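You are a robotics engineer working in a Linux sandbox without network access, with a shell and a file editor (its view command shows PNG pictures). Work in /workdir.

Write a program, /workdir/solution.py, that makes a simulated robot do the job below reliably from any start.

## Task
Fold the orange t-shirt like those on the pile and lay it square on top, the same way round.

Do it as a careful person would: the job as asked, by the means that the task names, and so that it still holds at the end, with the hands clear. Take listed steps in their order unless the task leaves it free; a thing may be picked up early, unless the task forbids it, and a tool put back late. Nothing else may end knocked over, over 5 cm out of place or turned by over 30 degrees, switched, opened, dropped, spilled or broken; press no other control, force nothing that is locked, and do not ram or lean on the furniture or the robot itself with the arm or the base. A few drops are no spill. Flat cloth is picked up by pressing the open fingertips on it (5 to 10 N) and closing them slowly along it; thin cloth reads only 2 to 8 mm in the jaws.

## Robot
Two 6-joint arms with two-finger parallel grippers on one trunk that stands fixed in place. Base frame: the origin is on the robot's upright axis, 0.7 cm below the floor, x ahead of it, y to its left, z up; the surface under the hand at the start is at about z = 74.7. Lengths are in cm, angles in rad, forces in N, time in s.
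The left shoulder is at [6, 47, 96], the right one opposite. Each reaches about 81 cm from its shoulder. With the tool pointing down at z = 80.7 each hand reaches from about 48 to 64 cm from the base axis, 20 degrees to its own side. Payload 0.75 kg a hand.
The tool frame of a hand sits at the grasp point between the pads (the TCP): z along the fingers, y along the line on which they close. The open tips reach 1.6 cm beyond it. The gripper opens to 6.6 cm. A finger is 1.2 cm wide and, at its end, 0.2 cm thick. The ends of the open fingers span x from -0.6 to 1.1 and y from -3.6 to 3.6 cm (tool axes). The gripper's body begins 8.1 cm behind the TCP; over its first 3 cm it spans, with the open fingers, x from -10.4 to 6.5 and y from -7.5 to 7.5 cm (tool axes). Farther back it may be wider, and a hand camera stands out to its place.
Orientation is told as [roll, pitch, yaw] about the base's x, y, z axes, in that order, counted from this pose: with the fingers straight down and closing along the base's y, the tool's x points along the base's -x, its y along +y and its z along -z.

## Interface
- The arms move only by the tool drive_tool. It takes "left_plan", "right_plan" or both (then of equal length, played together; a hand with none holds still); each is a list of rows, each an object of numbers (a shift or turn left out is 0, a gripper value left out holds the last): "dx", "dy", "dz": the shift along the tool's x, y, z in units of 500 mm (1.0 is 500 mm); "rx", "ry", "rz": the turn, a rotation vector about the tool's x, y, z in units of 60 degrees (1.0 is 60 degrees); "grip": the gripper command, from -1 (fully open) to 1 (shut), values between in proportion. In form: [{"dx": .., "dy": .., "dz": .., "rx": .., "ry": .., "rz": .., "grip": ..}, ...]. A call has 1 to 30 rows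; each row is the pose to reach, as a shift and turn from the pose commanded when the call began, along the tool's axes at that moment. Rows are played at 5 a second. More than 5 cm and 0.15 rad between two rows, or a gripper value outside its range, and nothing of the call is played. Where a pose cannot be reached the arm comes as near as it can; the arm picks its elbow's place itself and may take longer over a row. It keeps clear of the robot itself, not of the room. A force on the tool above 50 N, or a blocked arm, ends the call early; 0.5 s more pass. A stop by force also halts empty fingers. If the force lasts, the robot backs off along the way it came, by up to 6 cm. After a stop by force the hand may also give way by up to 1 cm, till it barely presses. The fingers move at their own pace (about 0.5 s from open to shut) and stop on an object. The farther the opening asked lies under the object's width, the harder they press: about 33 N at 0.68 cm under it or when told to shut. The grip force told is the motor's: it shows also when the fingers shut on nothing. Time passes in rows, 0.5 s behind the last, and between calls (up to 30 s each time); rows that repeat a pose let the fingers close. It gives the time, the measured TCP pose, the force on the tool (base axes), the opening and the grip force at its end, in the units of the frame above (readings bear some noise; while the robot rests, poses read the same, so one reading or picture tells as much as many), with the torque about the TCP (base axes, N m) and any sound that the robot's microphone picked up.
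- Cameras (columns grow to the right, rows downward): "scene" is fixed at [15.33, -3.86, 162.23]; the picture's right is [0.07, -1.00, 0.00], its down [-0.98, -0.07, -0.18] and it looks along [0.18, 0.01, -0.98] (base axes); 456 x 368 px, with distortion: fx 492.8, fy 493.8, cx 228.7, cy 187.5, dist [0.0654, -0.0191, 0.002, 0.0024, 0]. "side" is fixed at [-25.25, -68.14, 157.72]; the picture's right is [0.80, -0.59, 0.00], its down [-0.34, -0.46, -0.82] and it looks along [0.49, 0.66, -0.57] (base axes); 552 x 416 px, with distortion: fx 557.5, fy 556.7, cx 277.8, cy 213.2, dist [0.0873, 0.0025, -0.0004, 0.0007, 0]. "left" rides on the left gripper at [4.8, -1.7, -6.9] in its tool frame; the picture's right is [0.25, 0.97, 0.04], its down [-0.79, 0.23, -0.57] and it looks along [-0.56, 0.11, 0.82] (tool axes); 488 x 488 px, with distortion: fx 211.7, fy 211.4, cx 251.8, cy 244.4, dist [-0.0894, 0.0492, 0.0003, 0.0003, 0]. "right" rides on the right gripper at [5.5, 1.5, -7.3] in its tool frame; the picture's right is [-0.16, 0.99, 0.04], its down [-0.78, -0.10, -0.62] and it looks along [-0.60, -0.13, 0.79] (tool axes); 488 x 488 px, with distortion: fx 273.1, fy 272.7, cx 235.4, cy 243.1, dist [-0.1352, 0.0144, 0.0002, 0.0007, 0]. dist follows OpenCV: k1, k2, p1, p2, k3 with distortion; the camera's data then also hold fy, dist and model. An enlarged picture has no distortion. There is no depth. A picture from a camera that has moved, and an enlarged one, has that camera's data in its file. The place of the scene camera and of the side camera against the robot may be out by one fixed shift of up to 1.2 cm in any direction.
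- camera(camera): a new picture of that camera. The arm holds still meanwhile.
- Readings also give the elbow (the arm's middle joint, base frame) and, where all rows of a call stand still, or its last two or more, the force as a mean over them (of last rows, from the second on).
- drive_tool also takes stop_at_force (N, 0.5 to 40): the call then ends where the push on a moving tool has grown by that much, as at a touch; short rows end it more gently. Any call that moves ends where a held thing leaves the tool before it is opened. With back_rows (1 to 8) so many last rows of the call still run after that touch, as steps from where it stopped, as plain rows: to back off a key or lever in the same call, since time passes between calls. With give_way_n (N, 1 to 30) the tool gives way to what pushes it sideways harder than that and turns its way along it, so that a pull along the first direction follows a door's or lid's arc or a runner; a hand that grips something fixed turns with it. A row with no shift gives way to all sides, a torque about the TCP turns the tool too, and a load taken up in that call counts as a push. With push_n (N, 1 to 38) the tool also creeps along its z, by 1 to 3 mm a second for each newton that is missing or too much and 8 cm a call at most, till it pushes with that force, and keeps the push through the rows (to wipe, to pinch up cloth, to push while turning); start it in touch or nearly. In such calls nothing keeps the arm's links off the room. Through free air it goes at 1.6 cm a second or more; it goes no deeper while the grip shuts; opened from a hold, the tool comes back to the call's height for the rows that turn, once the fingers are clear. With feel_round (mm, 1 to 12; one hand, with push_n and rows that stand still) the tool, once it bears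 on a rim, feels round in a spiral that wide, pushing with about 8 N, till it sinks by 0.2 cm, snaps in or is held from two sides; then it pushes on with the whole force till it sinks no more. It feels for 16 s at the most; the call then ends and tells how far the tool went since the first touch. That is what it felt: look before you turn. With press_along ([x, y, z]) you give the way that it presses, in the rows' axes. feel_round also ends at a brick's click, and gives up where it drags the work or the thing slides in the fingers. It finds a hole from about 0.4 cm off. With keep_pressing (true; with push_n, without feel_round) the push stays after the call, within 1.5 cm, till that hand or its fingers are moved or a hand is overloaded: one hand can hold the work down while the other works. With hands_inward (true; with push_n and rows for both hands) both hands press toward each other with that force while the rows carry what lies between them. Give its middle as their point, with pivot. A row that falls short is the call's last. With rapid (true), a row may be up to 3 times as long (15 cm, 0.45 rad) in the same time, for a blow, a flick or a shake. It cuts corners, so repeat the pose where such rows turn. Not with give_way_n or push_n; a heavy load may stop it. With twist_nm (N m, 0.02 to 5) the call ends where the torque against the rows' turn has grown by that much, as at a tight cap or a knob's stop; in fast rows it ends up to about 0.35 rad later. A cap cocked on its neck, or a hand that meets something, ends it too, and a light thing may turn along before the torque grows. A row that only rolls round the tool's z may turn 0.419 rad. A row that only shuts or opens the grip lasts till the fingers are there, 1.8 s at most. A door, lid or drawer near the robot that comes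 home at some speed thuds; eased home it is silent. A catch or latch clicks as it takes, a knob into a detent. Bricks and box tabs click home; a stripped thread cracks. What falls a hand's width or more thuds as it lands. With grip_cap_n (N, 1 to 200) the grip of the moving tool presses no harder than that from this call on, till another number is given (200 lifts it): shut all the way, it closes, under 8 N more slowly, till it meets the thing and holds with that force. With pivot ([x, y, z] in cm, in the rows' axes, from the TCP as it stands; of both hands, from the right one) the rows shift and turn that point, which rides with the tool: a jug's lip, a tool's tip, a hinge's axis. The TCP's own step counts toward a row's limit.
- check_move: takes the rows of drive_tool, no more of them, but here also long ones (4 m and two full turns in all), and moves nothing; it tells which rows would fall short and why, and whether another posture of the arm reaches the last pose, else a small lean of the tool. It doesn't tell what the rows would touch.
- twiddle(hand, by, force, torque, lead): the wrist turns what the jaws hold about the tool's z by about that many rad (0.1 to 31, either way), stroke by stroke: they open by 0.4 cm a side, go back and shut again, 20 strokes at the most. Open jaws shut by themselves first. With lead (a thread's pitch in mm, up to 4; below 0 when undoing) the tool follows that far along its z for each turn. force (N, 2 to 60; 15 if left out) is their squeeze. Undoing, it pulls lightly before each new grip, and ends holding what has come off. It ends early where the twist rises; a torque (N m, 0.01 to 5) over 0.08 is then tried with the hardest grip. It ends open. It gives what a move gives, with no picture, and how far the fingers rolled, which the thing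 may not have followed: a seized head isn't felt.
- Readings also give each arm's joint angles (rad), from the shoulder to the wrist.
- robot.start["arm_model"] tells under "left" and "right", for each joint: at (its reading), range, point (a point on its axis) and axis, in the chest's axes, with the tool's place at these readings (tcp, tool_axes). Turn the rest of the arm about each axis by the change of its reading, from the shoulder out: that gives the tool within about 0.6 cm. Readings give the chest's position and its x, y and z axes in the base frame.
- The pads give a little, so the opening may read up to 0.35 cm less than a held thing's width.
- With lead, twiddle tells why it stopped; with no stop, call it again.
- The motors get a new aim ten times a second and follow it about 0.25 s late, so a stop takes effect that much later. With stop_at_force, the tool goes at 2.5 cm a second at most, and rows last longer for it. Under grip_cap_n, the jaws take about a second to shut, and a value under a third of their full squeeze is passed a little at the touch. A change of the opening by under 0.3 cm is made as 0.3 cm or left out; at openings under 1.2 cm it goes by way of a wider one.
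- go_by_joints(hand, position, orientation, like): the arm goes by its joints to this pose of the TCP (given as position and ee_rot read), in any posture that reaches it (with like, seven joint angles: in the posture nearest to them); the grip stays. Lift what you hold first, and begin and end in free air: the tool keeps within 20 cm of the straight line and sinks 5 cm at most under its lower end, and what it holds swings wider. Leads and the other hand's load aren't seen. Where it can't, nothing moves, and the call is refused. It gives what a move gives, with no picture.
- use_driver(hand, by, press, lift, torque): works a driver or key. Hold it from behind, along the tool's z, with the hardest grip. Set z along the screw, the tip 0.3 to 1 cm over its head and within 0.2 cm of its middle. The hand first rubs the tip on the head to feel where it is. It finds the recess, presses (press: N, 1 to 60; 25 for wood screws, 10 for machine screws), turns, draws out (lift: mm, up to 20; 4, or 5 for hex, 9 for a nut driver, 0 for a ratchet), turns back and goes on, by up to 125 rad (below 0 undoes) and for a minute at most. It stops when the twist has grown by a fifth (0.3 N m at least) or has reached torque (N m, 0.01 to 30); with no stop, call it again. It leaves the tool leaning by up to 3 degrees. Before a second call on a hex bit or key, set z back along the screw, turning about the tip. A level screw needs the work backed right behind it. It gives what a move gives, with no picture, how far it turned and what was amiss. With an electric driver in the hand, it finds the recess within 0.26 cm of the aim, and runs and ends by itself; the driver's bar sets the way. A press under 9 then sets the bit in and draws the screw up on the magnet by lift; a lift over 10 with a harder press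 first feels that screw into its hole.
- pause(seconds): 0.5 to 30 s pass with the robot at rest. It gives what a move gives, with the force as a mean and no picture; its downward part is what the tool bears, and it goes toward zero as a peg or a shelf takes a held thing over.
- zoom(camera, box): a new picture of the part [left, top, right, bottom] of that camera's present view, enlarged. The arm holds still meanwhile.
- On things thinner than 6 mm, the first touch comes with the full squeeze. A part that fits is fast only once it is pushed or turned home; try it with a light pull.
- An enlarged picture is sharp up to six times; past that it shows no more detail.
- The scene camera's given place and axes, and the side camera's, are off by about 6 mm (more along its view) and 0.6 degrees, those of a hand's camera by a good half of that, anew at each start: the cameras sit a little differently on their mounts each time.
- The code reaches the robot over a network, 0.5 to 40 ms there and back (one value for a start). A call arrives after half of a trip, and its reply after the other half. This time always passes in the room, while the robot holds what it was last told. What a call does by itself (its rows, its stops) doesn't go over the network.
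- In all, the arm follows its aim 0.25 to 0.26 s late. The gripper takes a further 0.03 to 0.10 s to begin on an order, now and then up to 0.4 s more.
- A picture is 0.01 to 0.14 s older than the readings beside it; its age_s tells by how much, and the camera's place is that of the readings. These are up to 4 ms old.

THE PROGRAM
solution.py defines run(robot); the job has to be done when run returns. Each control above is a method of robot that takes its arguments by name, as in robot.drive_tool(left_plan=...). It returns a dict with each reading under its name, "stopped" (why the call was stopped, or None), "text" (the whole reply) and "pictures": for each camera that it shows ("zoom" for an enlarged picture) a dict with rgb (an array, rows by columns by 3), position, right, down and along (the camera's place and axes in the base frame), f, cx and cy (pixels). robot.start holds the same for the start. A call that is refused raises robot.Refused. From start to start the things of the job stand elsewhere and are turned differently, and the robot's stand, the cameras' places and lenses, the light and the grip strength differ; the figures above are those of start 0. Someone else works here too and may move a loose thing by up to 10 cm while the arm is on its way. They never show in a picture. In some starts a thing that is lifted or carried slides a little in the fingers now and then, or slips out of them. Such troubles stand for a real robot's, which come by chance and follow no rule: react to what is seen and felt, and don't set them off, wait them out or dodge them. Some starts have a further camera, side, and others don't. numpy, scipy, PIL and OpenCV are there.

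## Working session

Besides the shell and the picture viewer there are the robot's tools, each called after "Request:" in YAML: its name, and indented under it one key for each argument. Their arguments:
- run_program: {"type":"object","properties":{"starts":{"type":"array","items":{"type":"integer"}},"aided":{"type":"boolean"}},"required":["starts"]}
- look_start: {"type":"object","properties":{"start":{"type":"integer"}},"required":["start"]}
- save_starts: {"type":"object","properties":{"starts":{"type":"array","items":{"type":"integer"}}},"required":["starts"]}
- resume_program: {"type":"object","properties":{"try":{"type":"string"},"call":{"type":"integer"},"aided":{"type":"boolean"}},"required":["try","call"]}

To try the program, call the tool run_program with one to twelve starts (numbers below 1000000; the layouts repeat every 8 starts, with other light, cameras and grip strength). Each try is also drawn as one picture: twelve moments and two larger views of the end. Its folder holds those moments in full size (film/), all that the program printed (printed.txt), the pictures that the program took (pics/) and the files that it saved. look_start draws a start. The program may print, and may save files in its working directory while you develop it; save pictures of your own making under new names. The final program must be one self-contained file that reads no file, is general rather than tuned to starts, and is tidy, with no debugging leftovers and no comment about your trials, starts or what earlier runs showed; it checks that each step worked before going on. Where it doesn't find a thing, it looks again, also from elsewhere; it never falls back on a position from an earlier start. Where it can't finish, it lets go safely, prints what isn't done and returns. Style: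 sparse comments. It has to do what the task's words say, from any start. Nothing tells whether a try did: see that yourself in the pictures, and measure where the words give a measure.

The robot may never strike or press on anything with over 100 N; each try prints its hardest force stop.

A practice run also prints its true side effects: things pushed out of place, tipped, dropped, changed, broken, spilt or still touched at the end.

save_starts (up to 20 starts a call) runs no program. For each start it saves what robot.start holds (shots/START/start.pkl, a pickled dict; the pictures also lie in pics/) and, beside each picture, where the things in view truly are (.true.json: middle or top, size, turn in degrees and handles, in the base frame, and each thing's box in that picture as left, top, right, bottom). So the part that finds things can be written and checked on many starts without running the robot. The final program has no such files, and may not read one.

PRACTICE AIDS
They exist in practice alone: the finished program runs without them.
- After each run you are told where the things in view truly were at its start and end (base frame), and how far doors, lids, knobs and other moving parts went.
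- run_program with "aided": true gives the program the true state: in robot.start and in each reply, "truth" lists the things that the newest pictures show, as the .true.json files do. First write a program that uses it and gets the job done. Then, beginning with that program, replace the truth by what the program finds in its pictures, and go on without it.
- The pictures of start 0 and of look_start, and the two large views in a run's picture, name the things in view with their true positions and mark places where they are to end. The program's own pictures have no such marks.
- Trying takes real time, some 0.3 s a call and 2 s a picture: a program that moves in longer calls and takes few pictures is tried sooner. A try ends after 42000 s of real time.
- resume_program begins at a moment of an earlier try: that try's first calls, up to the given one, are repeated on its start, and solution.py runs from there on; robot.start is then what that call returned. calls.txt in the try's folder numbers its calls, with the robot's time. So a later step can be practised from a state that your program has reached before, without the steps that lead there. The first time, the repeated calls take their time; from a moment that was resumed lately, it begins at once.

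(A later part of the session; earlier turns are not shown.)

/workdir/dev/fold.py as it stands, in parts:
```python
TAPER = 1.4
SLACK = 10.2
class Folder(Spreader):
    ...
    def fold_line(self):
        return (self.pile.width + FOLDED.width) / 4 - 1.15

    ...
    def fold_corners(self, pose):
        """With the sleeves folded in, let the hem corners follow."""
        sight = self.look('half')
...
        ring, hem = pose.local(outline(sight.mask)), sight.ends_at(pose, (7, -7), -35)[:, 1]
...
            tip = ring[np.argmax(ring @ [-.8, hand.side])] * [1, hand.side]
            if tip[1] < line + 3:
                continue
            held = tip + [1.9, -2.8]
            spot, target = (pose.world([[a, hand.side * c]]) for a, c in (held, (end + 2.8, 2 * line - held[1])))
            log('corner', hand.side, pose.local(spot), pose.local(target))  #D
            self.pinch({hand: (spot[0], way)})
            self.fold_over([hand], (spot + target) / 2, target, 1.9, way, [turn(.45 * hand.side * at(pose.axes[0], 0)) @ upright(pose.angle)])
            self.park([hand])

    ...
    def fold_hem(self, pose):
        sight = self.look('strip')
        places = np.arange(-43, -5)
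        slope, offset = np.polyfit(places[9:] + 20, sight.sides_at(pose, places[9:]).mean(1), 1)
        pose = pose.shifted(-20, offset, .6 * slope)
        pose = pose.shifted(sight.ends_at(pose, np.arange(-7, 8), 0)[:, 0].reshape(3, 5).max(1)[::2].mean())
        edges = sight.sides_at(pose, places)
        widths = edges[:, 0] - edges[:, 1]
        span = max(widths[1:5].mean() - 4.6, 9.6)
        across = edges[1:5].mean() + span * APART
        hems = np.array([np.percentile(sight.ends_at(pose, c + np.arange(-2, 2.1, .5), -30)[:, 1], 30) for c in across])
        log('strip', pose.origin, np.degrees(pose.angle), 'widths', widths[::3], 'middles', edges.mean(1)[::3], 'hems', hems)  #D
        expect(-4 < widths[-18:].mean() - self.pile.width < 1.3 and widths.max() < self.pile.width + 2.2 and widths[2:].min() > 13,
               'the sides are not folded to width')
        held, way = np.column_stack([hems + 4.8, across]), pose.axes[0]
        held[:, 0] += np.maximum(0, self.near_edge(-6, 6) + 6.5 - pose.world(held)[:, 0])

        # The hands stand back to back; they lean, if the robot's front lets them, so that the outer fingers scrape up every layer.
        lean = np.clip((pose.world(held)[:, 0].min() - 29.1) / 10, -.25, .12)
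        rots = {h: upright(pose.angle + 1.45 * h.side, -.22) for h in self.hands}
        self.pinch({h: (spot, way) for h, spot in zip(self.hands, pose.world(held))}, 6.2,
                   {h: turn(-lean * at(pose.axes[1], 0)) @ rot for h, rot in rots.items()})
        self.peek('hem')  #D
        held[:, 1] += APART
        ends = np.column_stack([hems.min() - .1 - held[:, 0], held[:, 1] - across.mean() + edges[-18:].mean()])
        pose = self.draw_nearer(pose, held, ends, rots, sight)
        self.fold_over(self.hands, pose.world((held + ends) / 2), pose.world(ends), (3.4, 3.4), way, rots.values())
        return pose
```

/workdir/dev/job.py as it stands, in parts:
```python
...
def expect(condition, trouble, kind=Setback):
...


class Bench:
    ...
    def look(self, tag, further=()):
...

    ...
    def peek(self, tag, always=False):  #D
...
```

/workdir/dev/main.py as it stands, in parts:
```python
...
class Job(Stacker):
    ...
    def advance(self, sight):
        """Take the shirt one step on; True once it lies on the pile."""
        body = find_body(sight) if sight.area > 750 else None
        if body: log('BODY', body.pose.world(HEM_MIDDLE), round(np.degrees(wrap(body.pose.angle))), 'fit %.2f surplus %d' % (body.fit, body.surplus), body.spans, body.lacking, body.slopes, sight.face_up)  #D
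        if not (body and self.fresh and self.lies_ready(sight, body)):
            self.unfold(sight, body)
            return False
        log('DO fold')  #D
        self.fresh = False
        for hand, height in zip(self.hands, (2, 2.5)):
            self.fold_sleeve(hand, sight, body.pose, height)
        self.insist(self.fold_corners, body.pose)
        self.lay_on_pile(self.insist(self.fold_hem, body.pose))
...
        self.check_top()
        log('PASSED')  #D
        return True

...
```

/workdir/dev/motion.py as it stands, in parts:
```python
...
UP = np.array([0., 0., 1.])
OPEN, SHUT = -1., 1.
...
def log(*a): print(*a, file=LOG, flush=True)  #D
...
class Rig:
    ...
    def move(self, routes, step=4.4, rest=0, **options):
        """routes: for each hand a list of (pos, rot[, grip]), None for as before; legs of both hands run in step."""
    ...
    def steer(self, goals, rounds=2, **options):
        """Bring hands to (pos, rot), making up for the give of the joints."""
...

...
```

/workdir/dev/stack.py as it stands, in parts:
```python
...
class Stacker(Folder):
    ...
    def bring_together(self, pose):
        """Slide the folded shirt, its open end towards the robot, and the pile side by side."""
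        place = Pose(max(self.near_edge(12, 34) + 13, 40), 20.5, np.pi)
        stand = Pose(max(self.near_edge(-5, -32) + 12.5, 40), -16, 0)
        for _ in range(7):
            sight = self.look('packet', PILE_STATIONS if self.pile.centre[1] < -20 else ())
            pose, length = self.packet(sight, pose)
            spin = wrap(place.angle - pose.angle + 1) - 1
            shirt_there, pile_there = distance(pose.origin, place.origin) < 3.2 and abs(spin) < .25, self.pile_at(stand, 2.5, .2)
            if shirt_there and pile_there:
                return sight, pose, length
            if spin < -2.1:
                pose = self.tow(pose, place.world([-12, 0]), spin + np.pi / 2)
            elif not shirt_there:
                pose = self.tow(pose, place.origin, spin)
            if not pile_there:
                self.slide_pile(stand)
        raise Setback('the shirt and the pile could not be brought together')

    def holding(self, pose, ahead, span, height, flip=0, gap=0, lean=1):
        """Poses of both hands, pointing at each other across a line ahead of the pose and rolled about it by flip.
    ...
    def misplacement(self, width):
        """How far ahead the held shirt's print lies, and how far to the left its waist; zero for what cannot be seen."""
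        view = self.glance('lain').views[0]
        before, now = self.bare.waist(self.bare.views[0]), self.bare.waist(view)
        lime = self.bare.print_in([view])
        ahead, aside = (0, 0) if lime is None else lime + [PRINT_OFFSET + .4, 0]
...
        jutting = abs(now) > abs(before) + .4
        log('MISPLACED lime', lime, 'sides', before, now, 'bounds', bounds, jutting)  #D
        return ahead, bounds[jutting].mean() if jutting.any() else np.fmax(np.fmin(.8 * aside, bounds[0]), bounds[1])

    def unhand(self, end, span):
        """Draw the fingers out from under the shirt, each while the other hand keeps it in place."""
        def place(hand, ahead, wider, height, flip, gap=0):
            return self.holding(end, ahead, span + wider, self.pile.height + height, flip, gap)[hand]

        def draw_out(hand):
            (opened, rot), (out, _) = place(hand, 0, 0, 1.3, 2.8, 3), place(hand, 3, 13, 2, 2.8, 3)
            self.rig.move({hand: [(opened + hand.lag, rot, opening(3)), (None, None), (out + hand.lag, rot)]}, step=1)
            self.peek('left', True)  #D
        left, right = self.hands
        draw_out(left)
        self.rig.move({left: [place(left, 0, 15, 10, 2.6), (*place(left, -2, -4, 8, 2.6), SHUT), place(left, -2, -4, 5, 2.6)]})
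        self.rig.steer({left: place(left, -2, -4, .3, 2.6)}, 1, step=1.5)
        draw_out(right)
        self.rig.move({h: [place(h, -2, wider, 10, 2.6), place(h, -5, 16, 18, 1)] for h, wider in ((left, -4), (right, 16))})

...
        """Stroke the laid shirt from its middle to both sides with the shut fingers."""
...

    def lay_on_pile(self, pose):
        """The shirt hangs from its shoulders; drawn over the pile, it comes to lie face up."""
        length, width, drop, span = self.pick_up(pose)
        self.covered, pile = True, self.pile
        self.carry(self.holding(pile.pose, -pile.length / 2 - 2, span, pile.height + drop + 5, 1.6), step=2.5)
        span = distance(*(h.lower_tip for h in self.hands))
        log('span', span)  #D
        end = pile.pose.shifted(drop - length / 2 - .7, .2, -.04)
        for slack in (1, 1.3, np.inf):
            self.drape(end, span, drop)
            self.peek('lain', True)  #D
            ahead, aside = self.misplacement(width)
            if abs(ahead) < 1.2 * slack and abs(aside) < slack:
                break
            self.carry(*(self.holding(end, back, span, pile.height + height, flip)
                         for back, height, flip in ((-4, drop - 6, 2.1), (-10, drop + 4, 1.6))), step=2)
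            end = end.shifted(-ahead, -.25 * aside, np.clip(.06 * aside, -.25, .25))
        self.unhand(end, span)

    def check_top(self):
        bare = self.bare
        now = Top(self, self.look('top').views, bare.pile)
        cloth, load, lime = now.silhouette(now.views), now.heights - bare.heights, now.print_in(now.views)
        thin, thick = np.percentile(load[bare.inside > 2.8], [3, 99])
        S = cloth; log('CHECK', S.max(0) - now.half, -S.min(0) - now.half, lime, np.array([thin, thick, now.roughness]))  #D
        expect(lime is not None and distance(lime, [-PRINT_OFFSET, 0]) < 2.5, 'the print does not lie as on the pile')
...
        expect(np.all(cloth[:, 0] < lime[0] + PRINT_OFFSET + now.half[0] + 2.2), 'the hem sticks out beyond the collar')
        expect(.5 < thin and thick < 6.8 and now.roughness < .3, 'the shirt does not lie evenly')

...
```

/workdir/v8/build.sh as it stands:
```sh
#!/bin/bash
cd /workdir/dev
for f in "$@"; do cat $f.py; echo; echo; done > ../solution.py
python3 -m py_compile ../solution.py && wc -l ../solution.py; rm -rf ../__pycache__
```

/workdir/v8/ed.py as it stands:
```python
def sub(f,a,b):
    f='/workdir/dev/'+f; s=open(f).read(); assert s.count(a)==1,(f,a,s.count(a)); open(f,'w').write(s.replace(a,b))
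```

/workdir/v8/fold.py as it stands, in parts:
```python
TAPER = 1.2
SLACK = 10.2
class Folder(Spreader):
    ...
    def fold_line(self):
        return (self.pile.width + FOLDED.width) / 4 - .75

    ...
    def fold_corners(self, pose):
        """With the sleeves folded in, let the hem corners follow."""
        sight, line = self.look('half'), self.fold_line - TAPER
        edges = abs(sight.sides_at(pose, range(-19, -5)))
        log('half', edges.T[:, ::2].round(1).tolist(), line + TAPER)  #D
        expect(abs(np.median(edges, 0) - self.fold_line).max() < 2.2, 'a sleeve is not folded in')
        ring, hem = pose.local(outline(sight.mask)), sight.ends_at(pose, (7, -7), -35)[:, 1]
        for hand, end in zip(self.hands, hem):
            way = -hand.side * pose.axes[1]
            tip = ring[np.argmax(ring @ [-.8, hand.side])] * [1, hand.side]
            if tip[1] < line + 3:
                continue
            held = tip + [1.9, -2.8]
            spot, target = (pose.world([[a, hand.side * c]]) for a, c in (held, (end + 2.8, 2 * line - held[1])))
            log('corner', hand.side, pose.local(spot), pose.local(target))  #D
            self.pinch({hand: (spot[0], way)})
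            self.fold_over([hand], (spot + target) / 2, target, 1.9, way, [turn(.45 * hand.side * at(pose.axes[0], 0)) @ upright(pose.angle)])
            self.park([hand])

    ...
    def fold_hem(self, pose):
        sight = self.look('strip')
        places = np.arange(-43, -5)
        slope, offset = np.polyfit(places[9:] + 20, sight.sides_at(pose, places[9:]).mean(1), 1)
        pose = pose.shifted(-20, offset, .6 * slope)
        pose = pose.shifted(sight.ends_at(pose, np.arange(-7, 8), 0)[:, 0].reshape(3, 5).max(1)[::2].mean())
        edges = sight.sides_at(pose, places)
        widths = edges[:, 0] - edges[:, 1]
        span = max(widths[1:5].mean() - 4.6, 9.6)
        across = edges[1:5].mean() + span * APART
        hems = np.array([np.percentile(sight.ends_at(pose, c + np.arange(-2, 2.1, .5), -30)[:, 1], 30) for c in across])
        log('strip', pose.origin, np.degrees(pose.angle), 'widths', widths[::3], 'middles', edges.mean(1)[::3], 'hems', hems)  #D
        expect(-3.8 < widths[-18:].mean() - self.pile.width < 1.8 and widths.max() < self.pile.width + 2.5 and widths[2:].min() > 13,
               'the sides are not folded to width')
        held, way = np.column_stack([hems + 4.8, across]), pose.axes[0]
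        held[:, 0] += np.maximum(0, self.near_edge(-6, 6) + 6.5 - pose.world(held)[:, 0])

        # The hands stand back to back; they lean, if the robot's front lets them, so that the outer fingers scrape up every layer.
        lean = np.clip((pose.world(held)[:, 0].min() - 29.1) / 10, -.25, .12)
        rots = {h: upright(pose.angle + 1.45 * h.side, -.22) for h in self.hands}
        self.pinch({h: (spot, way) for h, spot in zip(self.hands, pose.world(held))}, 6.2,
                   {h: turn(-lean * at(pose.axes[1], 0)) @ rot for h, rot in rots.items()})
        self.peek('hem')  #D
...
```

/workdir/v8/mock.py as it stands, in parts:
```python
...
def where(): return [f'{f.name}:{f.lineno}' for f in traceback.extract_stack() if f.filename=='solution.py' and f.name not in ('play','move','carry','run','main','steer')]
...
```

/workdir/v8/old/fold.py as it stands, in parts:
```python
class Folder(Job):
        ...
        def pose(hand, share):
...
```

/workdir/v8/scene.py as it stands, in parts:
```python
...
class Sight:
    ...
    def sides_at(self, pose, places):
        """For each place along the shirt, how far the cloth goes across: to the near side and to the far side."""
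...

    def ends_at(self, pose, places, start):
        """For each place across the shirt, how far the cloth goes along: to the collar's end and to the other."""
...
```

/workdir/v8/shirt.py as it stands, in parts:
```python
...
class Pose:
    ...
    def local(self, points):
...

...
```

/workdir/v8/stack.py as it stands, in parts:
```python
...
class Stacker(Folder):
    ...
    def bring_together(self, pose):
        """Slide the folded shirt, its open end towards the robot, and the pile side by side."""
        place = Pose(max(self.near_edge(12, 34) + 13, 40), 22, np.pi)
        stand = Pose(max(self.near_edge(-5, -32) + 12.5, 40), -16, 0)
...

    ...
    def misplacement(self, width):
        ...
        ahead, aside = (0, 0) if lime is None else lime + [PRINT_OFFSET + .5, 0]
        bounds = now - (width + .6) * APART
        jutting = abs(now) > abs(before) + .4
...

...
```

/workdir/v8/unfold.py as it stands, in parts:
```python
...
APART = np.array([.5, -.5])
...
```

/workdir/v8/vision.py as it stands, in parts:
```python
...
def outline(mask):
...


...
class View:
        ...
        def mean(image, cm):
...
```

```bash
cd /workdir/dev; cat > /tmp/e2.py <<'E'
from ed import sub
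sub('fold.py',"TAPER = 1.2","TAPER = 1.2")
sub('fold.py',"/ 4 - .75","/ 4 - 1.15")
sub('fold.py',"""        sight, line = self.look('half'), self.fold_line - TAPER
        edges = abs(sight.sides_at(pose, range(-19, -5)))
        log('half', edges.T[:, ::2].round(1).tolist(), line + TAPER)  #D
        expect(abs(np.median(edges, 0) - self.fold_line).max() < 2.2, 'a sleeve is not folded in')
        ring, hem = pose.local(outline(sight.mask)), sight.ends_at(pose, (7, -7), -35)[:, 1]
        for hand, end in zip(self.hands, hem):
            way = -hand.side * pose.axes[1]
""","""        sight = self.look('half')
        edges = np.median(abs(sight.sides_at(pose, range(-19, -5))), 0)
        log('half', abs(sight.sides_at(pose, range(-19, -5))).T[:, ::2].round(1).tolist(), self.fold_line)  #D
        expect(abs(edges - self.fold_line - .2).max() < 2.3, 'a sleeve is not folded in')
        ring, hem = pose.local(outline(sight.mask)), sight.ends_at(pose, (7, -7), -35)[:, 1]
        for hand, edge, end in zip(self.hands, edges, hem):
            way, line = -hand.side * pose.axes[1], (edge + self.fold_line) / 2 - TAPER
""")
sub('fold.py',"TAPER = 1.2","TAPER = 1.4")
sub('fold.py',"-3.8 < widths[-18:].mean() - self.pile.width < 1.8 and widths.max() < self.pile.width + 2.5","-4 < widths[-18:].mean() - self.pile.width < 1.3 and widths.max() < self.pile.width + 2.2")
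sub('stack.py',"40), 22, np.pi)","40), 20.5, np.pi)")
sub('stack.py',"drop - length / 2 - 2, .2, -.04","drop - length / 2 - .7, .2, -.04")
sub('stack.py',"PRINT_OFFSET + .7, 0]","PRINT_OFFSET + .4, 0]")
sub('stack.py',"bounds = now - (width + .6) * APART","bounds = np.where(abs(now) > abs(before) - .6, now - (width + .6) * APART, np.nan)")
sub('stack.py',"""        expect(np.all(abs(cloth) < now.half + 2.5), 'the shirt sticks out from the pile')
""","""        expect(np.all(abs(cloth) < now.half + 2.3) and np.all(np.ptp(cloth, axis=0) < 2 * now.half + 3.2), 'the shirt sticks out from the pile')
""")
sub('stack.py',"""        left, right = self.hands
        draw_out(left)
        self.rig.move({left: [place(left, 0, 15, 10, 2.6), (*place(left, -2, -4, 8, 2.6), SHUT), place(left, -2, -4, 5, 2.6)]})
        self.rig.steer({left: place(left, -2, -4, .3, 2.6)}, 1, step=1.5)
        draw_out(right)
        self.rig.move({h: [place(h, -2, wider, 10, 2.6), place(h, -5, 16, 18, 1)] for h, wider in ((left, -4), (right, 16))})
""","""        left, right = self.hands
        draw_out(left)
        self.rig.move({left: [place(left, 0, 15, 10, 2.6), (*place(left, -2, -4, 8, 2.6), SHUT), place(left, -2, -4, 5, 2.6)]})
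        self.rig.steer({left: place(left, -2, -4, .3, 2.6)}, 1, step=1.5)
        draw_out(right)
        self.rig.move({h: [place(h, -2, wider, 10, 2.6), place(h, -5, 16, 18, 1)] for h, wider in ((left, -4), (right, 16))})

    def smooth(self, ahead):
        \"\"\"Stroke the laid shirt from its middle to both sides with the shut fingers.\"\"\"
        def places(span, height):
            return self.holding(self.bare.pile.pose, ahead, span, self.pile.height + height, np.pi / 2)
        self.rig.move({h: [(pos + 10 * UP, rot, SHUT), (pos, rot)] for h, (pos, rot) in places(6, 6).items()}, rest=1)
        self.rig.steer(places(6, 1), step=1.5)
        self.peek('press', True)  #D
        self.rig.move({h: [(pos + h.lag, rot) for pos, rot in (places(*stage)[h] for stage in ((13, 1), (18, 3), (19, 12)))] for h in self.hands}, step=1)
""")
sub('main.py',"""        self.check_top()
""","""        for ahead in (4, -3):  #D
            try: self.check_top()  #D
            except Setback as e: log('PRE', e)  #D
            self.smooth(ahead)  #D
        self.check_top()
""")
E
PYTHONPATH=. python3 /tmp/e2.py; ./build.sh motion vision scene shirt job unfold fold stack main; timeout 560 python3 t_full.py 2 | tail -5; tail -150 /tmp/mock/log.txt | grep -v snap | cut -c1-170 | grep -A14 -m1 CHECK; grep -n "def drive_tool" -A45 mock.py | cut -c1-200
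```

```text
1747 ../solution.py
layout 2
CHECK [-0.88 -0.55] [ 0.05 -1.75] [-4.35  0.45] [2. 2. 0.]
  l t832.2 (0s) cmd [ 44.3 -11.1  86.7] err [-0.  0.  0.] F [0. 0. 0.] gap 0.60 
  r t832.2 (0s) cmd [ 44.3 -19.8  86.7] err [-0.  0. -0.] F [0. 0. 0.] gap 0.60 
  l t833.5 (0s) cmd [ 44.3 -11.1  81.7] err [-0.  0.  0.] F [0. 0. 0.] gap 0.60 
  r t833.5 (0s) cmd [ 44.3 -19.8  81.7] err [-0. -0. -0.] F [0. 0. 0.] gap 0.60 
  l t837.6 (0s) cmd [44.2 -4.6 92.7] err [-0.  0.  0.] F [0. 0. 0.] gap 0.60 
  r t837.6 (0s) cmd [ 44.3 -26.3  92.7] err [-0.  0. -0.] F [0. 0. 0.] gap 0.60 
  l t843.9 (0s) cmd [ 30.  45. 112.] err [-0. -0.  0.] F [0. 0. 0.] gap 6.60 
  r t843.9 (0s) cmd [ 30. -45. 112.] err [-0.  0.  0.] F [0. 0. 0.] gap 6.60 
  l t845.8 (0s) cmd [ 34.  21. 119.] err [-0. -0.  0.] F [0. 0. 0.] gap 6.60 
  r t845.8 (0s) cmd [ 34. -21. 119.] err [-0.  0. -0.] F [0. 0. 0.] gap 6.60 
  l t846.9 (0s) cmd [ 37.5  20.  120. ] err [-0. -0.  0.] F [0. 0. 0.] gap 6.60 
  r t846.9 (0s) cmd [ 37.5 -20.  120. ] err [-0.  0. -0.] F [0. 0. 0.] gap 6.60 
  l t848.0 (0s) cmd [ 41.  19. 120.] err [-0. -0.  0.] F [0. 0. 0.] gap 6.60 
  r t848.0 (0s) cmd [ 41. -19. 120.] err [-0.  0. -0.] F [0. 0. 0.] gap 6.60 
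36:    def drive_tool(self, left_plan=None, right_plan=None, **o):
37-        stopped = None; released = False
38-        if left_plan and right_plan: assert len(left_plan) == len(right_plan)
39-        for h, plan in (('left', left_plan), ('right', right_plan)):
40-            if not plan: continue
41-            assert 1 <= len(plan) <= 30
42-            p0, R0, g0 = self.pose[h]; sh = np.array([6, 47 if h == 'left' else -47, 96]); k = 3 if o.get('rapid') else 1
43-            for row in plan:
44-                p = p0 + R0 @ np.array([row['dx'], row['dy'], row['dz']]) * 50; R = R0 @ Rot.from_rotvec(np.array([row['rx'], row['ry'], row['rz']]) * np.pi / 3).as_matrix()
45-                assert np.linalg.norm(p - self.pose[h][0]) <= 5 * k and Rot.from_matrix(R.T @ self.pose[h][1]).magnitude() <= (.419 if np.allclose(p, self.pose[h][0], atol=1e-6) and np.allclose(R[:
46-                if np.linalg.norm(p - 20 * R[:, 2] - sh) > 60.2: self.say('out of reach', h, p)
47-                q = ik(h, p, R, self.q[h]); bad = (q < LIM[:, 0] + .02) | (q > LIM[:, 1] - [0, 0, 0, .1, .05, .1]) | (abs(q) > 2.95)
48-                if bad[[0, 1, 3, 4, 5]].any(): self.say('limit', h, np.flatnonzero(bad) + 1, p.round(), q.round(2))
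49-                if abs(q[4]) < .2: self.say('singular', h, p.round(), q.round(2))
50-                if abs(q - self.q[h]).max() > .6: self.say('fast', h, p.round(), q.round(2))
51-                self.q[h] = q
52-                self.pose[h] = [p, R, row['grip']]
53-                if o.get('stop_at_force') and p[2] < self.z + 1.6: stopped = 'force'; break
54-            released |= g0 > .9 and self.pose[h][2] < .5
55-        self.clock += len(left_plan or right_plan) * .2 + .5
56-        if released: self.on_release()
57-        return self.reply(stopped=stopped)
58-    def go_by_joints(self, hand, position, orientation):
59-        self.pose[hand][:2] = np.array(position), Rot.from_euler('xyz', orientation).as_matrix() @ DOWN; self.q[hand] = ik(hand, *self.pose[hand][:2]); return self.reply()
60-    def zoom(self, camera, box):
61-        c = dict(self.start['pictures'][camera])
62-        if camera in self.pose:
63-            p, R, _ = self.pose[camera]; c.update({k: R @ v + (p if k == 'position' else 0) for k, v in self.mount[camera].items()})
64-        w, h = 2 * (box[2] - box[0]), 2 * (box[3] - box[1]); f, cx, cy = 2 * c['f'], 2 * (c['cx'] - box[0]), 2 * (c['cy'] - box[1])
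65-        u, v = np.meshgrid(np.arange(w), np.arange(h)); d = ((u - cx) / f)[..., None] * np.array(c['right']) + ((v - cy) / f)[..., None] * np.array(c['down']) + np.array(c['along']); e = np.array(c
66-        def hit(z): return e[:2] + d[..., :2] * ((z - e[2]) / np.minimum(d[..., 2], -.01))[..., None]
67-        tex = self.wood.copy()
68-        for pts, col in self.shapes: tex[self.poly(pts)] = col
69-        q = self.px(hit(self.z)).astype('f4'); rgb = cv2.remap(tex, q[..., 0], q[..., 1], cv2.INTER_LINEAR, borderValue=(60, 60, 60))
70-        ce, a = self.pile; A = np.array([[np.cos(a), np.sin(a)], [-np.sin(a), np.cos(a)]])
71-        for hh in (0, 1.4, 2.8, 4.2, 5.6):
72-            l = (hit(self.z + hh) - ce) @ A.T; rgb[(abs(l) < [10.8, 9.7]).all(-1)] = (200, 105, 45)
73-        rgb[np.linalg.norm(l - [-3.6, 0], axis=-1) < 4.3] = (160, 200, 80)
74-        out = dict(rgb=rgb.clip(0, 255).astype('u1'), f=f, cx=cx, cy=cy, **{k: c[k] for k in ('position', 'right', 'down', 'along')})
75-        return self.reply(pictures={'zoom': out}, truth=[self.tee] if self.tee else [])
76-    def camera(self, camera):
77-        r = self.zoom(camera, [0, 0, 244, 244]); r['pictures'][camera] = r['pictures']['zoom']; return r
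78-ORANGE = (200, 105, 45)
79-HALF = np.array([[0, 5.5], [-3.5, 15], [-9, 23.5], [-17, 19], [-15, 15.5], [-43, 16]]); FLAT = np.vstack([HALF, HALF[::-1] * [1, -1]])
80-DIAG = np.vstack([HALF, [[-15, -16], [-9, -23.5], [-3.5, -15], [0, -5.5]]])
81-def place(p, xy, a): return np.array(p) @ np.array([[np.cos(a), np.sin(a)], [-np.sin(a), np.cos(a)]]) + xy
```

```bash
cd /workdir/dev; PYTHONPATH=. python3 -c "
from ed import sub
sub('stack.py','self.pile.height + height, np.pi / 2)','self.pile.height + height)')"; ./build.sh motion vision scene shirt job unfold fold stack main; timeout 560 python3 t_full.py 2 | tail -5; tail -3 /tmp/mock/log.txt
```

```text
1747 ../solution.py
layout 2
DONE
 snap end [] [49, 39, 0] [6.6, 6.6]
real 192.00666284561157
```

Request:
run_program:
  starts: [144,145,146,147,148,149,150,151,152,153,154,155]
  aided: true

```text
start 144: the program ran to its end; ended at 689 s after 692 calls; force stops 0; side effects: none; picture: runs/055_start144/film.png
truly, at the start (base frame, cm): orange t-shirt middle [36.0, -4.8, 77.7], its own corners (two of the hem, then the upper outer ends) [[29.8, -14.2, 75.1], [33.1, -11.2, 75.5], [38.4, -14.7, 74.8], [31.3, 5.5, 74.8]], the middle of its top edge [42.5, -12.8, 74.9], 20% lying open; folded orange t-shirt middle [49.4, -36.4, 79.6]; folded orange t-shirt middle [49.6, -36.9, 77.6]; folded orange t-shirt middle [49.8, -36.1, 75.7]
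truly, at the end (base frame, cm): orange t-shirt middle [47.1, -37.6, 81.1], its own corners (two of the hem, then the upper outer ends) [[54.9, -33.1, 80.3], [56.3, -35.0, 80.6], [43.4, -41.1, 81.0], [47.7, -37.5, 79.7]], the middle of its top edge [58.1, -31.7, 81.1], 24% lying open; folded orange t-shirt middle [48.8, -36.9, 78.9]; folded orange t-shirt middle [49.3, -37.1, 77.1]; folded orange t-shirt middle [49.8, -36.4, 75.5]

start 145: the program ran to its end; ended at 725 s after 712 calls; force stops 0; side effects: none; picture: runs/055_start145/film.png
truly, at the start (base frame, cm): orange t-shirt middle [43.9, 1.9, 77.3], its own corners (two of the hem, then the upper outer ends) [[42.5, -13.1, 75.9], [45.7, -8.1, 75.0], [44.4, -4.9, 74.8], [36.4, 12.9, 74.8]], the middle of its top edge [54.6, 3.9, 75.9], 23% lying open; folded orange t-shirt middle [48.4, -26.4, 79.7]; folded orange t-shirt middle [48.0, -26.9, 77.6]; folded orange t-shirt middle [48.8, -26.6, 75.7]
truly, at the end (base frame, cm): orange t-shirt middle [46.3, -24.1, 80.9], its own corners (two of the hem, then the upper outer ends) [[57.4, -26.0, 80.9], [50.5, -34.8, 80.6], [43.7, -25.4, 80.0], [50.2, -26.1, 79.8]], the middle of its top edge [59.1, -27.6, 81.6], 27% lying open; folded orange t-shirt middle [48.5, -26.9, 78.9]; folded orange t-shirt middle [48.3, -27.1, 77.1]; folded orange t-shirt middle [49.1, -26.7, 75.5]
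Not done: the print does not lie as on the pile

start 146: the program ran to its end; ended at 781 s after 728 calls; force stops 0; side effects: none; picture: runs/055_start146/film.png
truly, at the start (base frame, cm): orange t-shirt middle [48.5, 8.8, 76.8], its own corners (two of the hem, then the upper outer ends) [[40.3, 12.6, 73.9], [44.9, 7.5, 73.8], [47.3, 2.6, 73.8], [38.9, 19.5, 73.8]], the middle of its top edge [59.2, 7.5, 75.0], 19% lying open; folded orange t-shirt middle [41.8, -33.2, 78.6]; folded orange t-shirt middle [42.2, -33.7, 76.6]; folded orange t-shirt middle [42.1, -32.8, 74.7]
truly, at the end (base frame, cm): orange t-shirt middle [39.7, 1.8, 74.9], its own corners (two of the hem, then the upper outer ends) [[51.1, -11.4, 74.5], [38.4, -23.6, 74.1], [50.2, -3.2, 75.1], [39.7, 20.9, 74.7]], the middle of its top edge [38.2, 17.7, 73.9], 54% lying open; folded orange t-shirt middle [42.2, -33.2, 78.3]; folded orange t-shirt middle [42.6, -33.6, 76.3]; folded orange t-shirt middle [42.7, -32.6, 74.6]
Not done: the shirt is not folded

start 147: the program ran to its end; ended at 604 s after 598 calls; force stops 0; side effects: none; picture: runs/055_start147/film.png
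truly, at the start (base frame, cm): orange t-shirt middle [43.2, -4.3, 77.4], its own corners (two of the hem, then the upper outer ends) [[35.9, -6.6, 74.2], [41.8, -4.7, 75.2], [45.5, -12.7, 74.1], [37.5, 5.4, 74.1]], the middle of its top edge [54.5, -9.6, 74.7], 17% lying open; folded orange t-shirt middle [47.0, -44.6, 78.9]
truly, at the end (base frame, cm): orange t-shirt middle [47.8, -42.8, 80.6], its own corners (two of the hem, then the upper outer ends) [[52.8, -48.2, 80.2], [45.2, -49.2, 80.4], [44.7, -36.9, 80.6], [50.6, -42.3, 79.5]], the middle of its top edge [48.0, -55.3, 80.4], 23% lying open; folded orange t-shirt middle [47.6, -43.3, 78.2]; folded orange t-shirt middle [47.0, -43.8, 76.4]; folded orange t-shirt middle [47.8, -44.5, 74.8]

start 148: the program ran to its end; ended at 769 s after 738 calls; force stops 0; side effects: none; picture: runs/055_start148/film.png
truly, at the start (base frame, cm): orange t-shirt middle [45.6, -8.2, 76.7], its own corners (two of the hem, then the upper outer ends) [[37.5, -8.3, 74.1], [39.8, -16.2, 74.3], [44.5, -17.0, 74.0], [40.2, 1.5, 74.0]], the middle of its top edge [56.4, -9.7, 75.2], 20% lying open; folded orange t-shirt middle [38.6, -38.0, 78.9]; folded orange t-shirt middle [39.0, -38.4, 76.8]; folded orange t-shirt middle [38.9, -37.6, 74.9]
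truly, at the end (base frame, cm): orange t-shirt middle [40.4, -0.6, 74.6], its own corners (two of the hem, then the upper outer ends) [[61.1, -17.9, 75.2], [63.3, 15.7, 75.2], [33.4, 25.5, 74.2], [30.6, -26.5, 74.6]], the middle of its top edge [40.5, -1.3, 74.7], 68% lying open; folded orange t-shirt middle [38.9, -37.5, 78.5]; folded orange t-shirt middle [39.3, -37.8, 76.5]; folded orange t-shirt middle [39.4, -36.9, 74.8]
Not done: the shirt is not folded

start 149: the program ran to its end; ended at 650 s after 659 calls; force stops 0; side effects: none; picture: runs/055_start149/film.png
truly, at the start (base frame, cm): orange t-shirt middle [46.9, 9.9, 76.9], its own corners (two of the hem, then the upper outer ends) [[41.6, 13.6, 74.0], [47.7, 13.1, 75.9], [52.3, 3.9, 73.9], [41.3, 17.0, 73.9]], the middle of its top edge [58.8, 10.7, 74.0], 20% lying open; folded orange t-shirt middle [53.8, -19.8, 78.7]; folded orange t-shirt middle [53.7, -20.4, 76.7]; folded orange t-shirt middle [54.3, -19.7, 74.8]
truly, at the end (base frame, cm): orange t-shirt middle [53.4, -20.5, 80.2], its own corners (two of the hem, then the upper outer ends) [[64.8, -18.9, 81.6], [65.0, -21.6, 80.7], [48.9, -19.4, 79.7], [55.8, -15.1, 79.3]], the middle of its top edge [61.8, -20.9, 83.1], 24% lying open
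Not done: the shirt sticks out from the pile

start 150: the program ran to its end; ended at 810 s after 858 calls; force stops 0; side effects: none; picture: runs/055_start150/film.png
truly, at the start (base frame, cm): orange t-shirt middle [45.7, 2.9, 76.5], its own corners (two of the hem, then the upper outer ends) [[43.1, -0.5, 74.3], [47.3, -4.7, 78.2], [45.1, -8.5, 73.4], [38.2, 10.2, 73.4]], the middle of its top edge [55.0, 0.5, 74.3], 17% lying open; folded orange t-shirt middle [50.9, -34.5, 78.2]; folded orange t-shirt middle [51.0, -35.1, 76.2]; folded orange t-shirt middle [51.3, -34.3, 74.2]
truly, at the end (base frame, cm): orange t-shirt middle [42.2, 2.3, 73.9], its own corners (two of the hem, then the upper outer ends) [[63.1, -18.7, 74.0], [61.2, 13.6, 73.7], [34.7, 29.5, 74.7], [29.2, -20.0, 76.1]], the middle of its top edge [36.2, 5.9, 73.9], 77% lying open; folded orange t-shirt middle [51.4, -34.8, 77.8]; folded orange t-shirt middle [51.6, -35.2, 75.9]
Not done: the shirt is not folded

start 151: the program ran to its end; ended at 689 s after 666 calls; force stops 0; side effects: none; picture: runs/055_start151/film.png
truly, at the start (base frame, cm): orange t-shirt middle [39.3, 1.6, 76.5], its own corners (two of the hem, then the upper outer ends) [[33.2, 1.2, 73.3], [40.7, -3.5, 73.6], [42.7, -4.0, 73.3], [35.6, 7.8, 73.3]], the middle of its top edge [49.4, -0.1, 73.3], 17% lying open; folded orange t-shirt middle [42.7, -45.1, 78.1]; folded orange t-shirt middle [42.9, -45.6, 76.1]; folded orange t-shirt middle [43.0, -44.8, 74.1]
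truly, at the end (base frame, cm): orange t-shirt middle [40.1, -45.6, 79.6], its own corners (two of the hem, then the upper outer ends) [[49.0, -37.3, 79.3], [47.1, -48.8, 80.1], [40.7, -42.8, 78.8], [37.7, -40.5, 79.1]], the middle of its top edge [47.7, -35.0, 80.4], 26% lying open; folded orange t-shirt middle [42.9, -45.2, 77.5]; folded orange t-shirt middle [43.1, -46.3, 75.7]; folded orange t-shirt middle [43.4, -45.9, 74.0]
Not done: the print does not lie as on the pile

start 152: the program ran to its end; ended at 797 s after 782 calls; force stops 0; side effects: none; picture: runs/055_start152/film.png
truly, at the start (base frame, cm): orange t-shirt middle [36.0, -4.8, 77.7], its own corners (two of the hem, then the upper outer ends) [[29.8, -14.2, 75.1], [33.1, -11.2, 75.5], [38.4, -14.7, 74.8], [31.3, 5.5, 74.8]], the middle of its top edge [42.5, -12.8, 74.9], 20% lying open; folded orange t-shirt middle [49.4, -36.4, 79.6]; folded orange t-shirt middle [49.6, -36.9, 77.6]; folded orange t-shirt middle [49.8, -36.1, 75.7]
truly, at the end (base frame, cm): orange t-shirt middle [35.3, 22.5, 76.3], its own corners (two of the hem, then the upper outer ends) [[37.8, 17.8, 77.5], [40.5, 29.6, 77.7], [32.5, 15.3, 76.0], [26.1, 4.0, 75.6]], the middle of its top edge [46.6, 12.5, 75.2], 36% lying open; folded orange t-shirt middle [50.1, -37.9, 79.1]; folded orange t-shirt middle [50.0, -37.8, 77.2]; folded orange t-shirt middle [50.2, -36.8, 75.5]
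Not done: the shirt is not folded

start 153: the program ran to its end; ended at 831 s after 798 calls; force stops 0; side effects: none; picture: runs/055_start153/film.png
truly, at the start (base frame, cm): orange t-shirt middle [43.9, 1.9, 77.3], its own corners (two of the hem, then the upper outer ends) [[42.5, -13.1, 75.9], [45.7, -8.1, 75.0], [44.4, -4.9, 74.8], [36.4, 12.9, 74.8]], the middle of its top edge [54.6, 3.9, 75.9], 23% lying open; folded orange t-shirt middle [48.4, -26.4, 79.7]; folded orange t-shirt middle [48.0, -26.9, 77.6]; folded orange t-shirt middle [48.8, -26.6, 75.7]
truly, at the end (base frame, cm): orange t-shirt middle [53.0, 1.7, 76.4], its own corners (two of the hem, then the upper outer ends) [[62.3, 4.4, 76.5], [61.1, 1.0, 77.1], [51.3, -4.5, 75.6], [58.0, 0.2, 76.4]], the middle of its top edge [66.9, 2.2, 74.9], 23% lying open; folded orange t-shirt middle [48.0, -26.5, 79.2]; folded orange t-shirt middle [47.8, -26.6, 77.3]; folded orange t-shirt middle [48.6, -26.3, 75.5]
Not done: the shirt is not folded

start 154: the program ran to its end; ended at 715 s after 689 calls; force stops 0; side effects: none; picture: runs/055_start154/film.png
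truly, at the start (base frame, cm): orange t-shirt middle [48.5, 8.8, 76.8], its own corners (two of the hem, then the upper outer ends) [[40.3, 12.6, 73.9], [44.9, 7.5, 73.8], [47.3, 2.6, 73.8], [38.9, 19.5, 73.8]], the middle of its top edge [59.2, 7.5, 75.0], 19% lying open; folded orange t-shirt middle [41.8, -33.2, 78.6]; folded orange t-shirt middle [42.2, -33.7, 76.6]; folded orange t-shirt middle [42.1, -32.8, 74.7]
truly, at the end (base frame, cm): orange t-shirt middle [42.0, -35.2, 80.1], its own corners (two of the hem, then the upper outer ends) [[50.7, -27.9, 82.4], [52.8, -30.8, 80.6], [43.6, -42.3, 79.5], [34.3, -32.9, 79.9]], the middle of its top edge [49.3, -27.8, 82.5], 26% lying open; folded orange t-shirt middle [42.3, -34.5, 78.0]; folded orange t-shirt middle [42.9, -34.9, 76.2]; folded orange t-shirt middle [43.0, -33.9, 74.5]

start 155: the program ran to its end; ended at 669 s after 646 calls; force stops 0; side effects: none; picture: runs/055_start155/film.png
truly, at the start (base frame, cm): orange t-shirt middle [43.2, -4.4, 77.4], its own corners (two of the hem, then the upper outer ends) [[35.9, -6.6, 74.2], [41.8, -4.7, 75.2], [45.5, -12.7, 74.1], [37.5, 5.4, 74.1]], the middle of its top edge [54.5, -9.6, 74.7], 17% lying open; folded orange t-shirt middle [47.0, -44.6, 78.9]; folded orange t-shirt middle [46.4, -44.7, 76.9]; folded orange t-shirt middle [47.1, -45.1, 74.9]
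truly, at the end (base frame, cm): orange t-shirt middle [45.0, -42.2, 80.2], its own corners (two of the hem, then the upper outer ends) [[45.0, -52.3, 80.8], [40.5, -55.2, 79.9], [43.3, -37.8, 80.0], [47.7, -36.5, 81.0]], the middle of its top edge [45.1, -54.2, 80.6], 24% lying open; folded orange t-shirt middle [46.0, -43.5, 78.1]; folded orange t-shirt middle [45.5, -44.1, 76.4]; folded orange t-shirt middle [46.2, -44.9, 74.8]
```

```bash
cd /workdir/dev; ls; cat summ.sh; ./summ.sh 055 2>&1 | head -150
```

```text
after.py
b6.sh
both.sh
build.sh
callno.py
cat.py
crop.py
ed.py
exp.py
exp5.py
exp6.py
exp7.py
exp8.py
exp9.py
fold.py
ik.py
job.py
known.py
last.py
lg.sh
m2.py
main.py
mkknown.py
mock.py
mont.py
motion.py
off.py
old
pairs.py
pk.py
raw.py
raw2.py
rows.py
scene.py
seq.py
shim.py
shirt.py
show.py
snaps.py
stack.py
summ.sh
t_body.py
t_corn.py
t_cov.py
t_cov2.py
t_diff.py
t_exp.py
t_full.py
t_half.py
t_lag.py
t_lay.py
t_miss.py
t_mock.py
t_mock7.py
t_neck.py
t_pile.py
t_pile2.py
t_rereg.py
t_roll.py
t_side.py
t_sl.py
t_st.py
t_st2.py
t_top.py
three.sh
unfold.py
util.py
var.py
vision.py
#!/bin/bash
for k in $(ls -d /workdir/runs/$1*); do echo $(basename $k | sed 's/.*start//'): $(awk '/^LOOK/{if ($3=="open"||$3=="survey") printf "%s ", $5; else if ($3!="trail" && $3!="face" && $3!="drawn") printf "%s ", $3} /^DO /{printf "%s ", ($2=="loosen")?"L":($2=="lay_taut")?"C":($2=="open_out")?"H":$2} /^SETBACK|^MISSED|^FAILED|^DONE|Error/{printf "[%s] ", $0} /^real/{printf "%.0fmin", $2/60}' $k/log.txt); done
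144: 296 room L 608 L 1215 L 1093 C 1244 H 1704 fold half strip packet packet packet lain lain lain top top top pushed pushed [DONE] 92min
145: 372 room L [SETBACK a hand has no hold of the cloth] 364 L 556 L 1022 L 1070 C 1226 H across 1640 fold half strip packet packet packet lain lain top top top [SETBACK the print does not lie as on the pile] [FAILED the print does not lie as on the pile] pushed [DONE] 93min
146: 320 room L 580 L 1119 L 1132 L 1290 H 1605 fold half [SETBACK a sleeve is not folded in] 747 C 1422 C 1250 H 1505 H 1340 H 1294 L 965 L 1056 L [SETBACK a hand has no hold of the cloth] 446 L 584 L [FAILED the shirt is not folded] pushed [DONE] 88min
147: 276 L 262 L 1124 C 1333 H 1760 fold half strip packet packet packet lain lain top top top pushed pushed [DONE] 81min
148: 317 room L 467 L 916 L 985 C 1231 H 1653 fold half [SETBACK a sleeve is not folded in] 578 L 639 L 955 L 1218 H 1706 H 1758 fold half [SETBACK a sleeve is not folded in] 584 L 654 L 1016 L 1144 C [FAILED the shirt is not folded] pushed [DONE] 89min
149: 317 room L 659 L 1264 H across 1627 fold half strip packet packet packet lain lain lain top top top [SETBACK the shirt sticks out from the pile] [FAILED the shirt sticks out from the pile] pushed pushed [DONE] 89min
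150: 275 room L 499 L 1096 C 1301 H 1502 H 1493 H 1462 C 1342 H 1526 H 1542 C 1331 H 1628 H 1524 H 1494 C 1366 H 1502 H 1487 H 1440 C 1308 H 1575 H 1517 H 1507 C [FAILED the shirt is not folded] pushed [DONE] 88min
151: 259 L 619 L 741 C 1372 H across 1576 H 1603 fold half strip packet packet packet lain lain top top top [SETBACK the print does not lie as on the pile] [FAILED the print does not lie as on the pile] pushed pushed [DONE] 93min
152: 309 room L 646 L [SETBACK a hand has no hold of the cloth] 417 L 922 L [SETBACK a hand has no hold of the cloth] 453 L 561 L 973 C 1337 H 1677 fold half [SETBACK a sleeve is not folded in] 809 C 1289 H 1669 fold half strip packet packet [SETBACK the shirt is not folded to size] 496 room L [SETBACK a hand has no hold of the cloth] 490 L [FAILED the shirt is not folded] pushed [DONE] 88min
153: 368 room L 572 L 970 L 1069 C 1194 H across 1677 fold half strip packet [SETBACK the shirt is not folded to size] 364 L 275 L 1207 C 1210 H across 1559 fold half strip packet [SETBACK the shirt is not folded to size] [FAILED the shirt is not folded] pushed [DONE] 92min
154: 321 room L 667 L 905 L 1296 H across 1457 H 1583 fold half strip packet packet packet lain lain top top top pushed [DONE] 95min
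155: 275 L 520 L 1016 L 1236 H across 1653 fold half strip packet packet packet lain lain top top top pushed pushed [DONE] 92min
```

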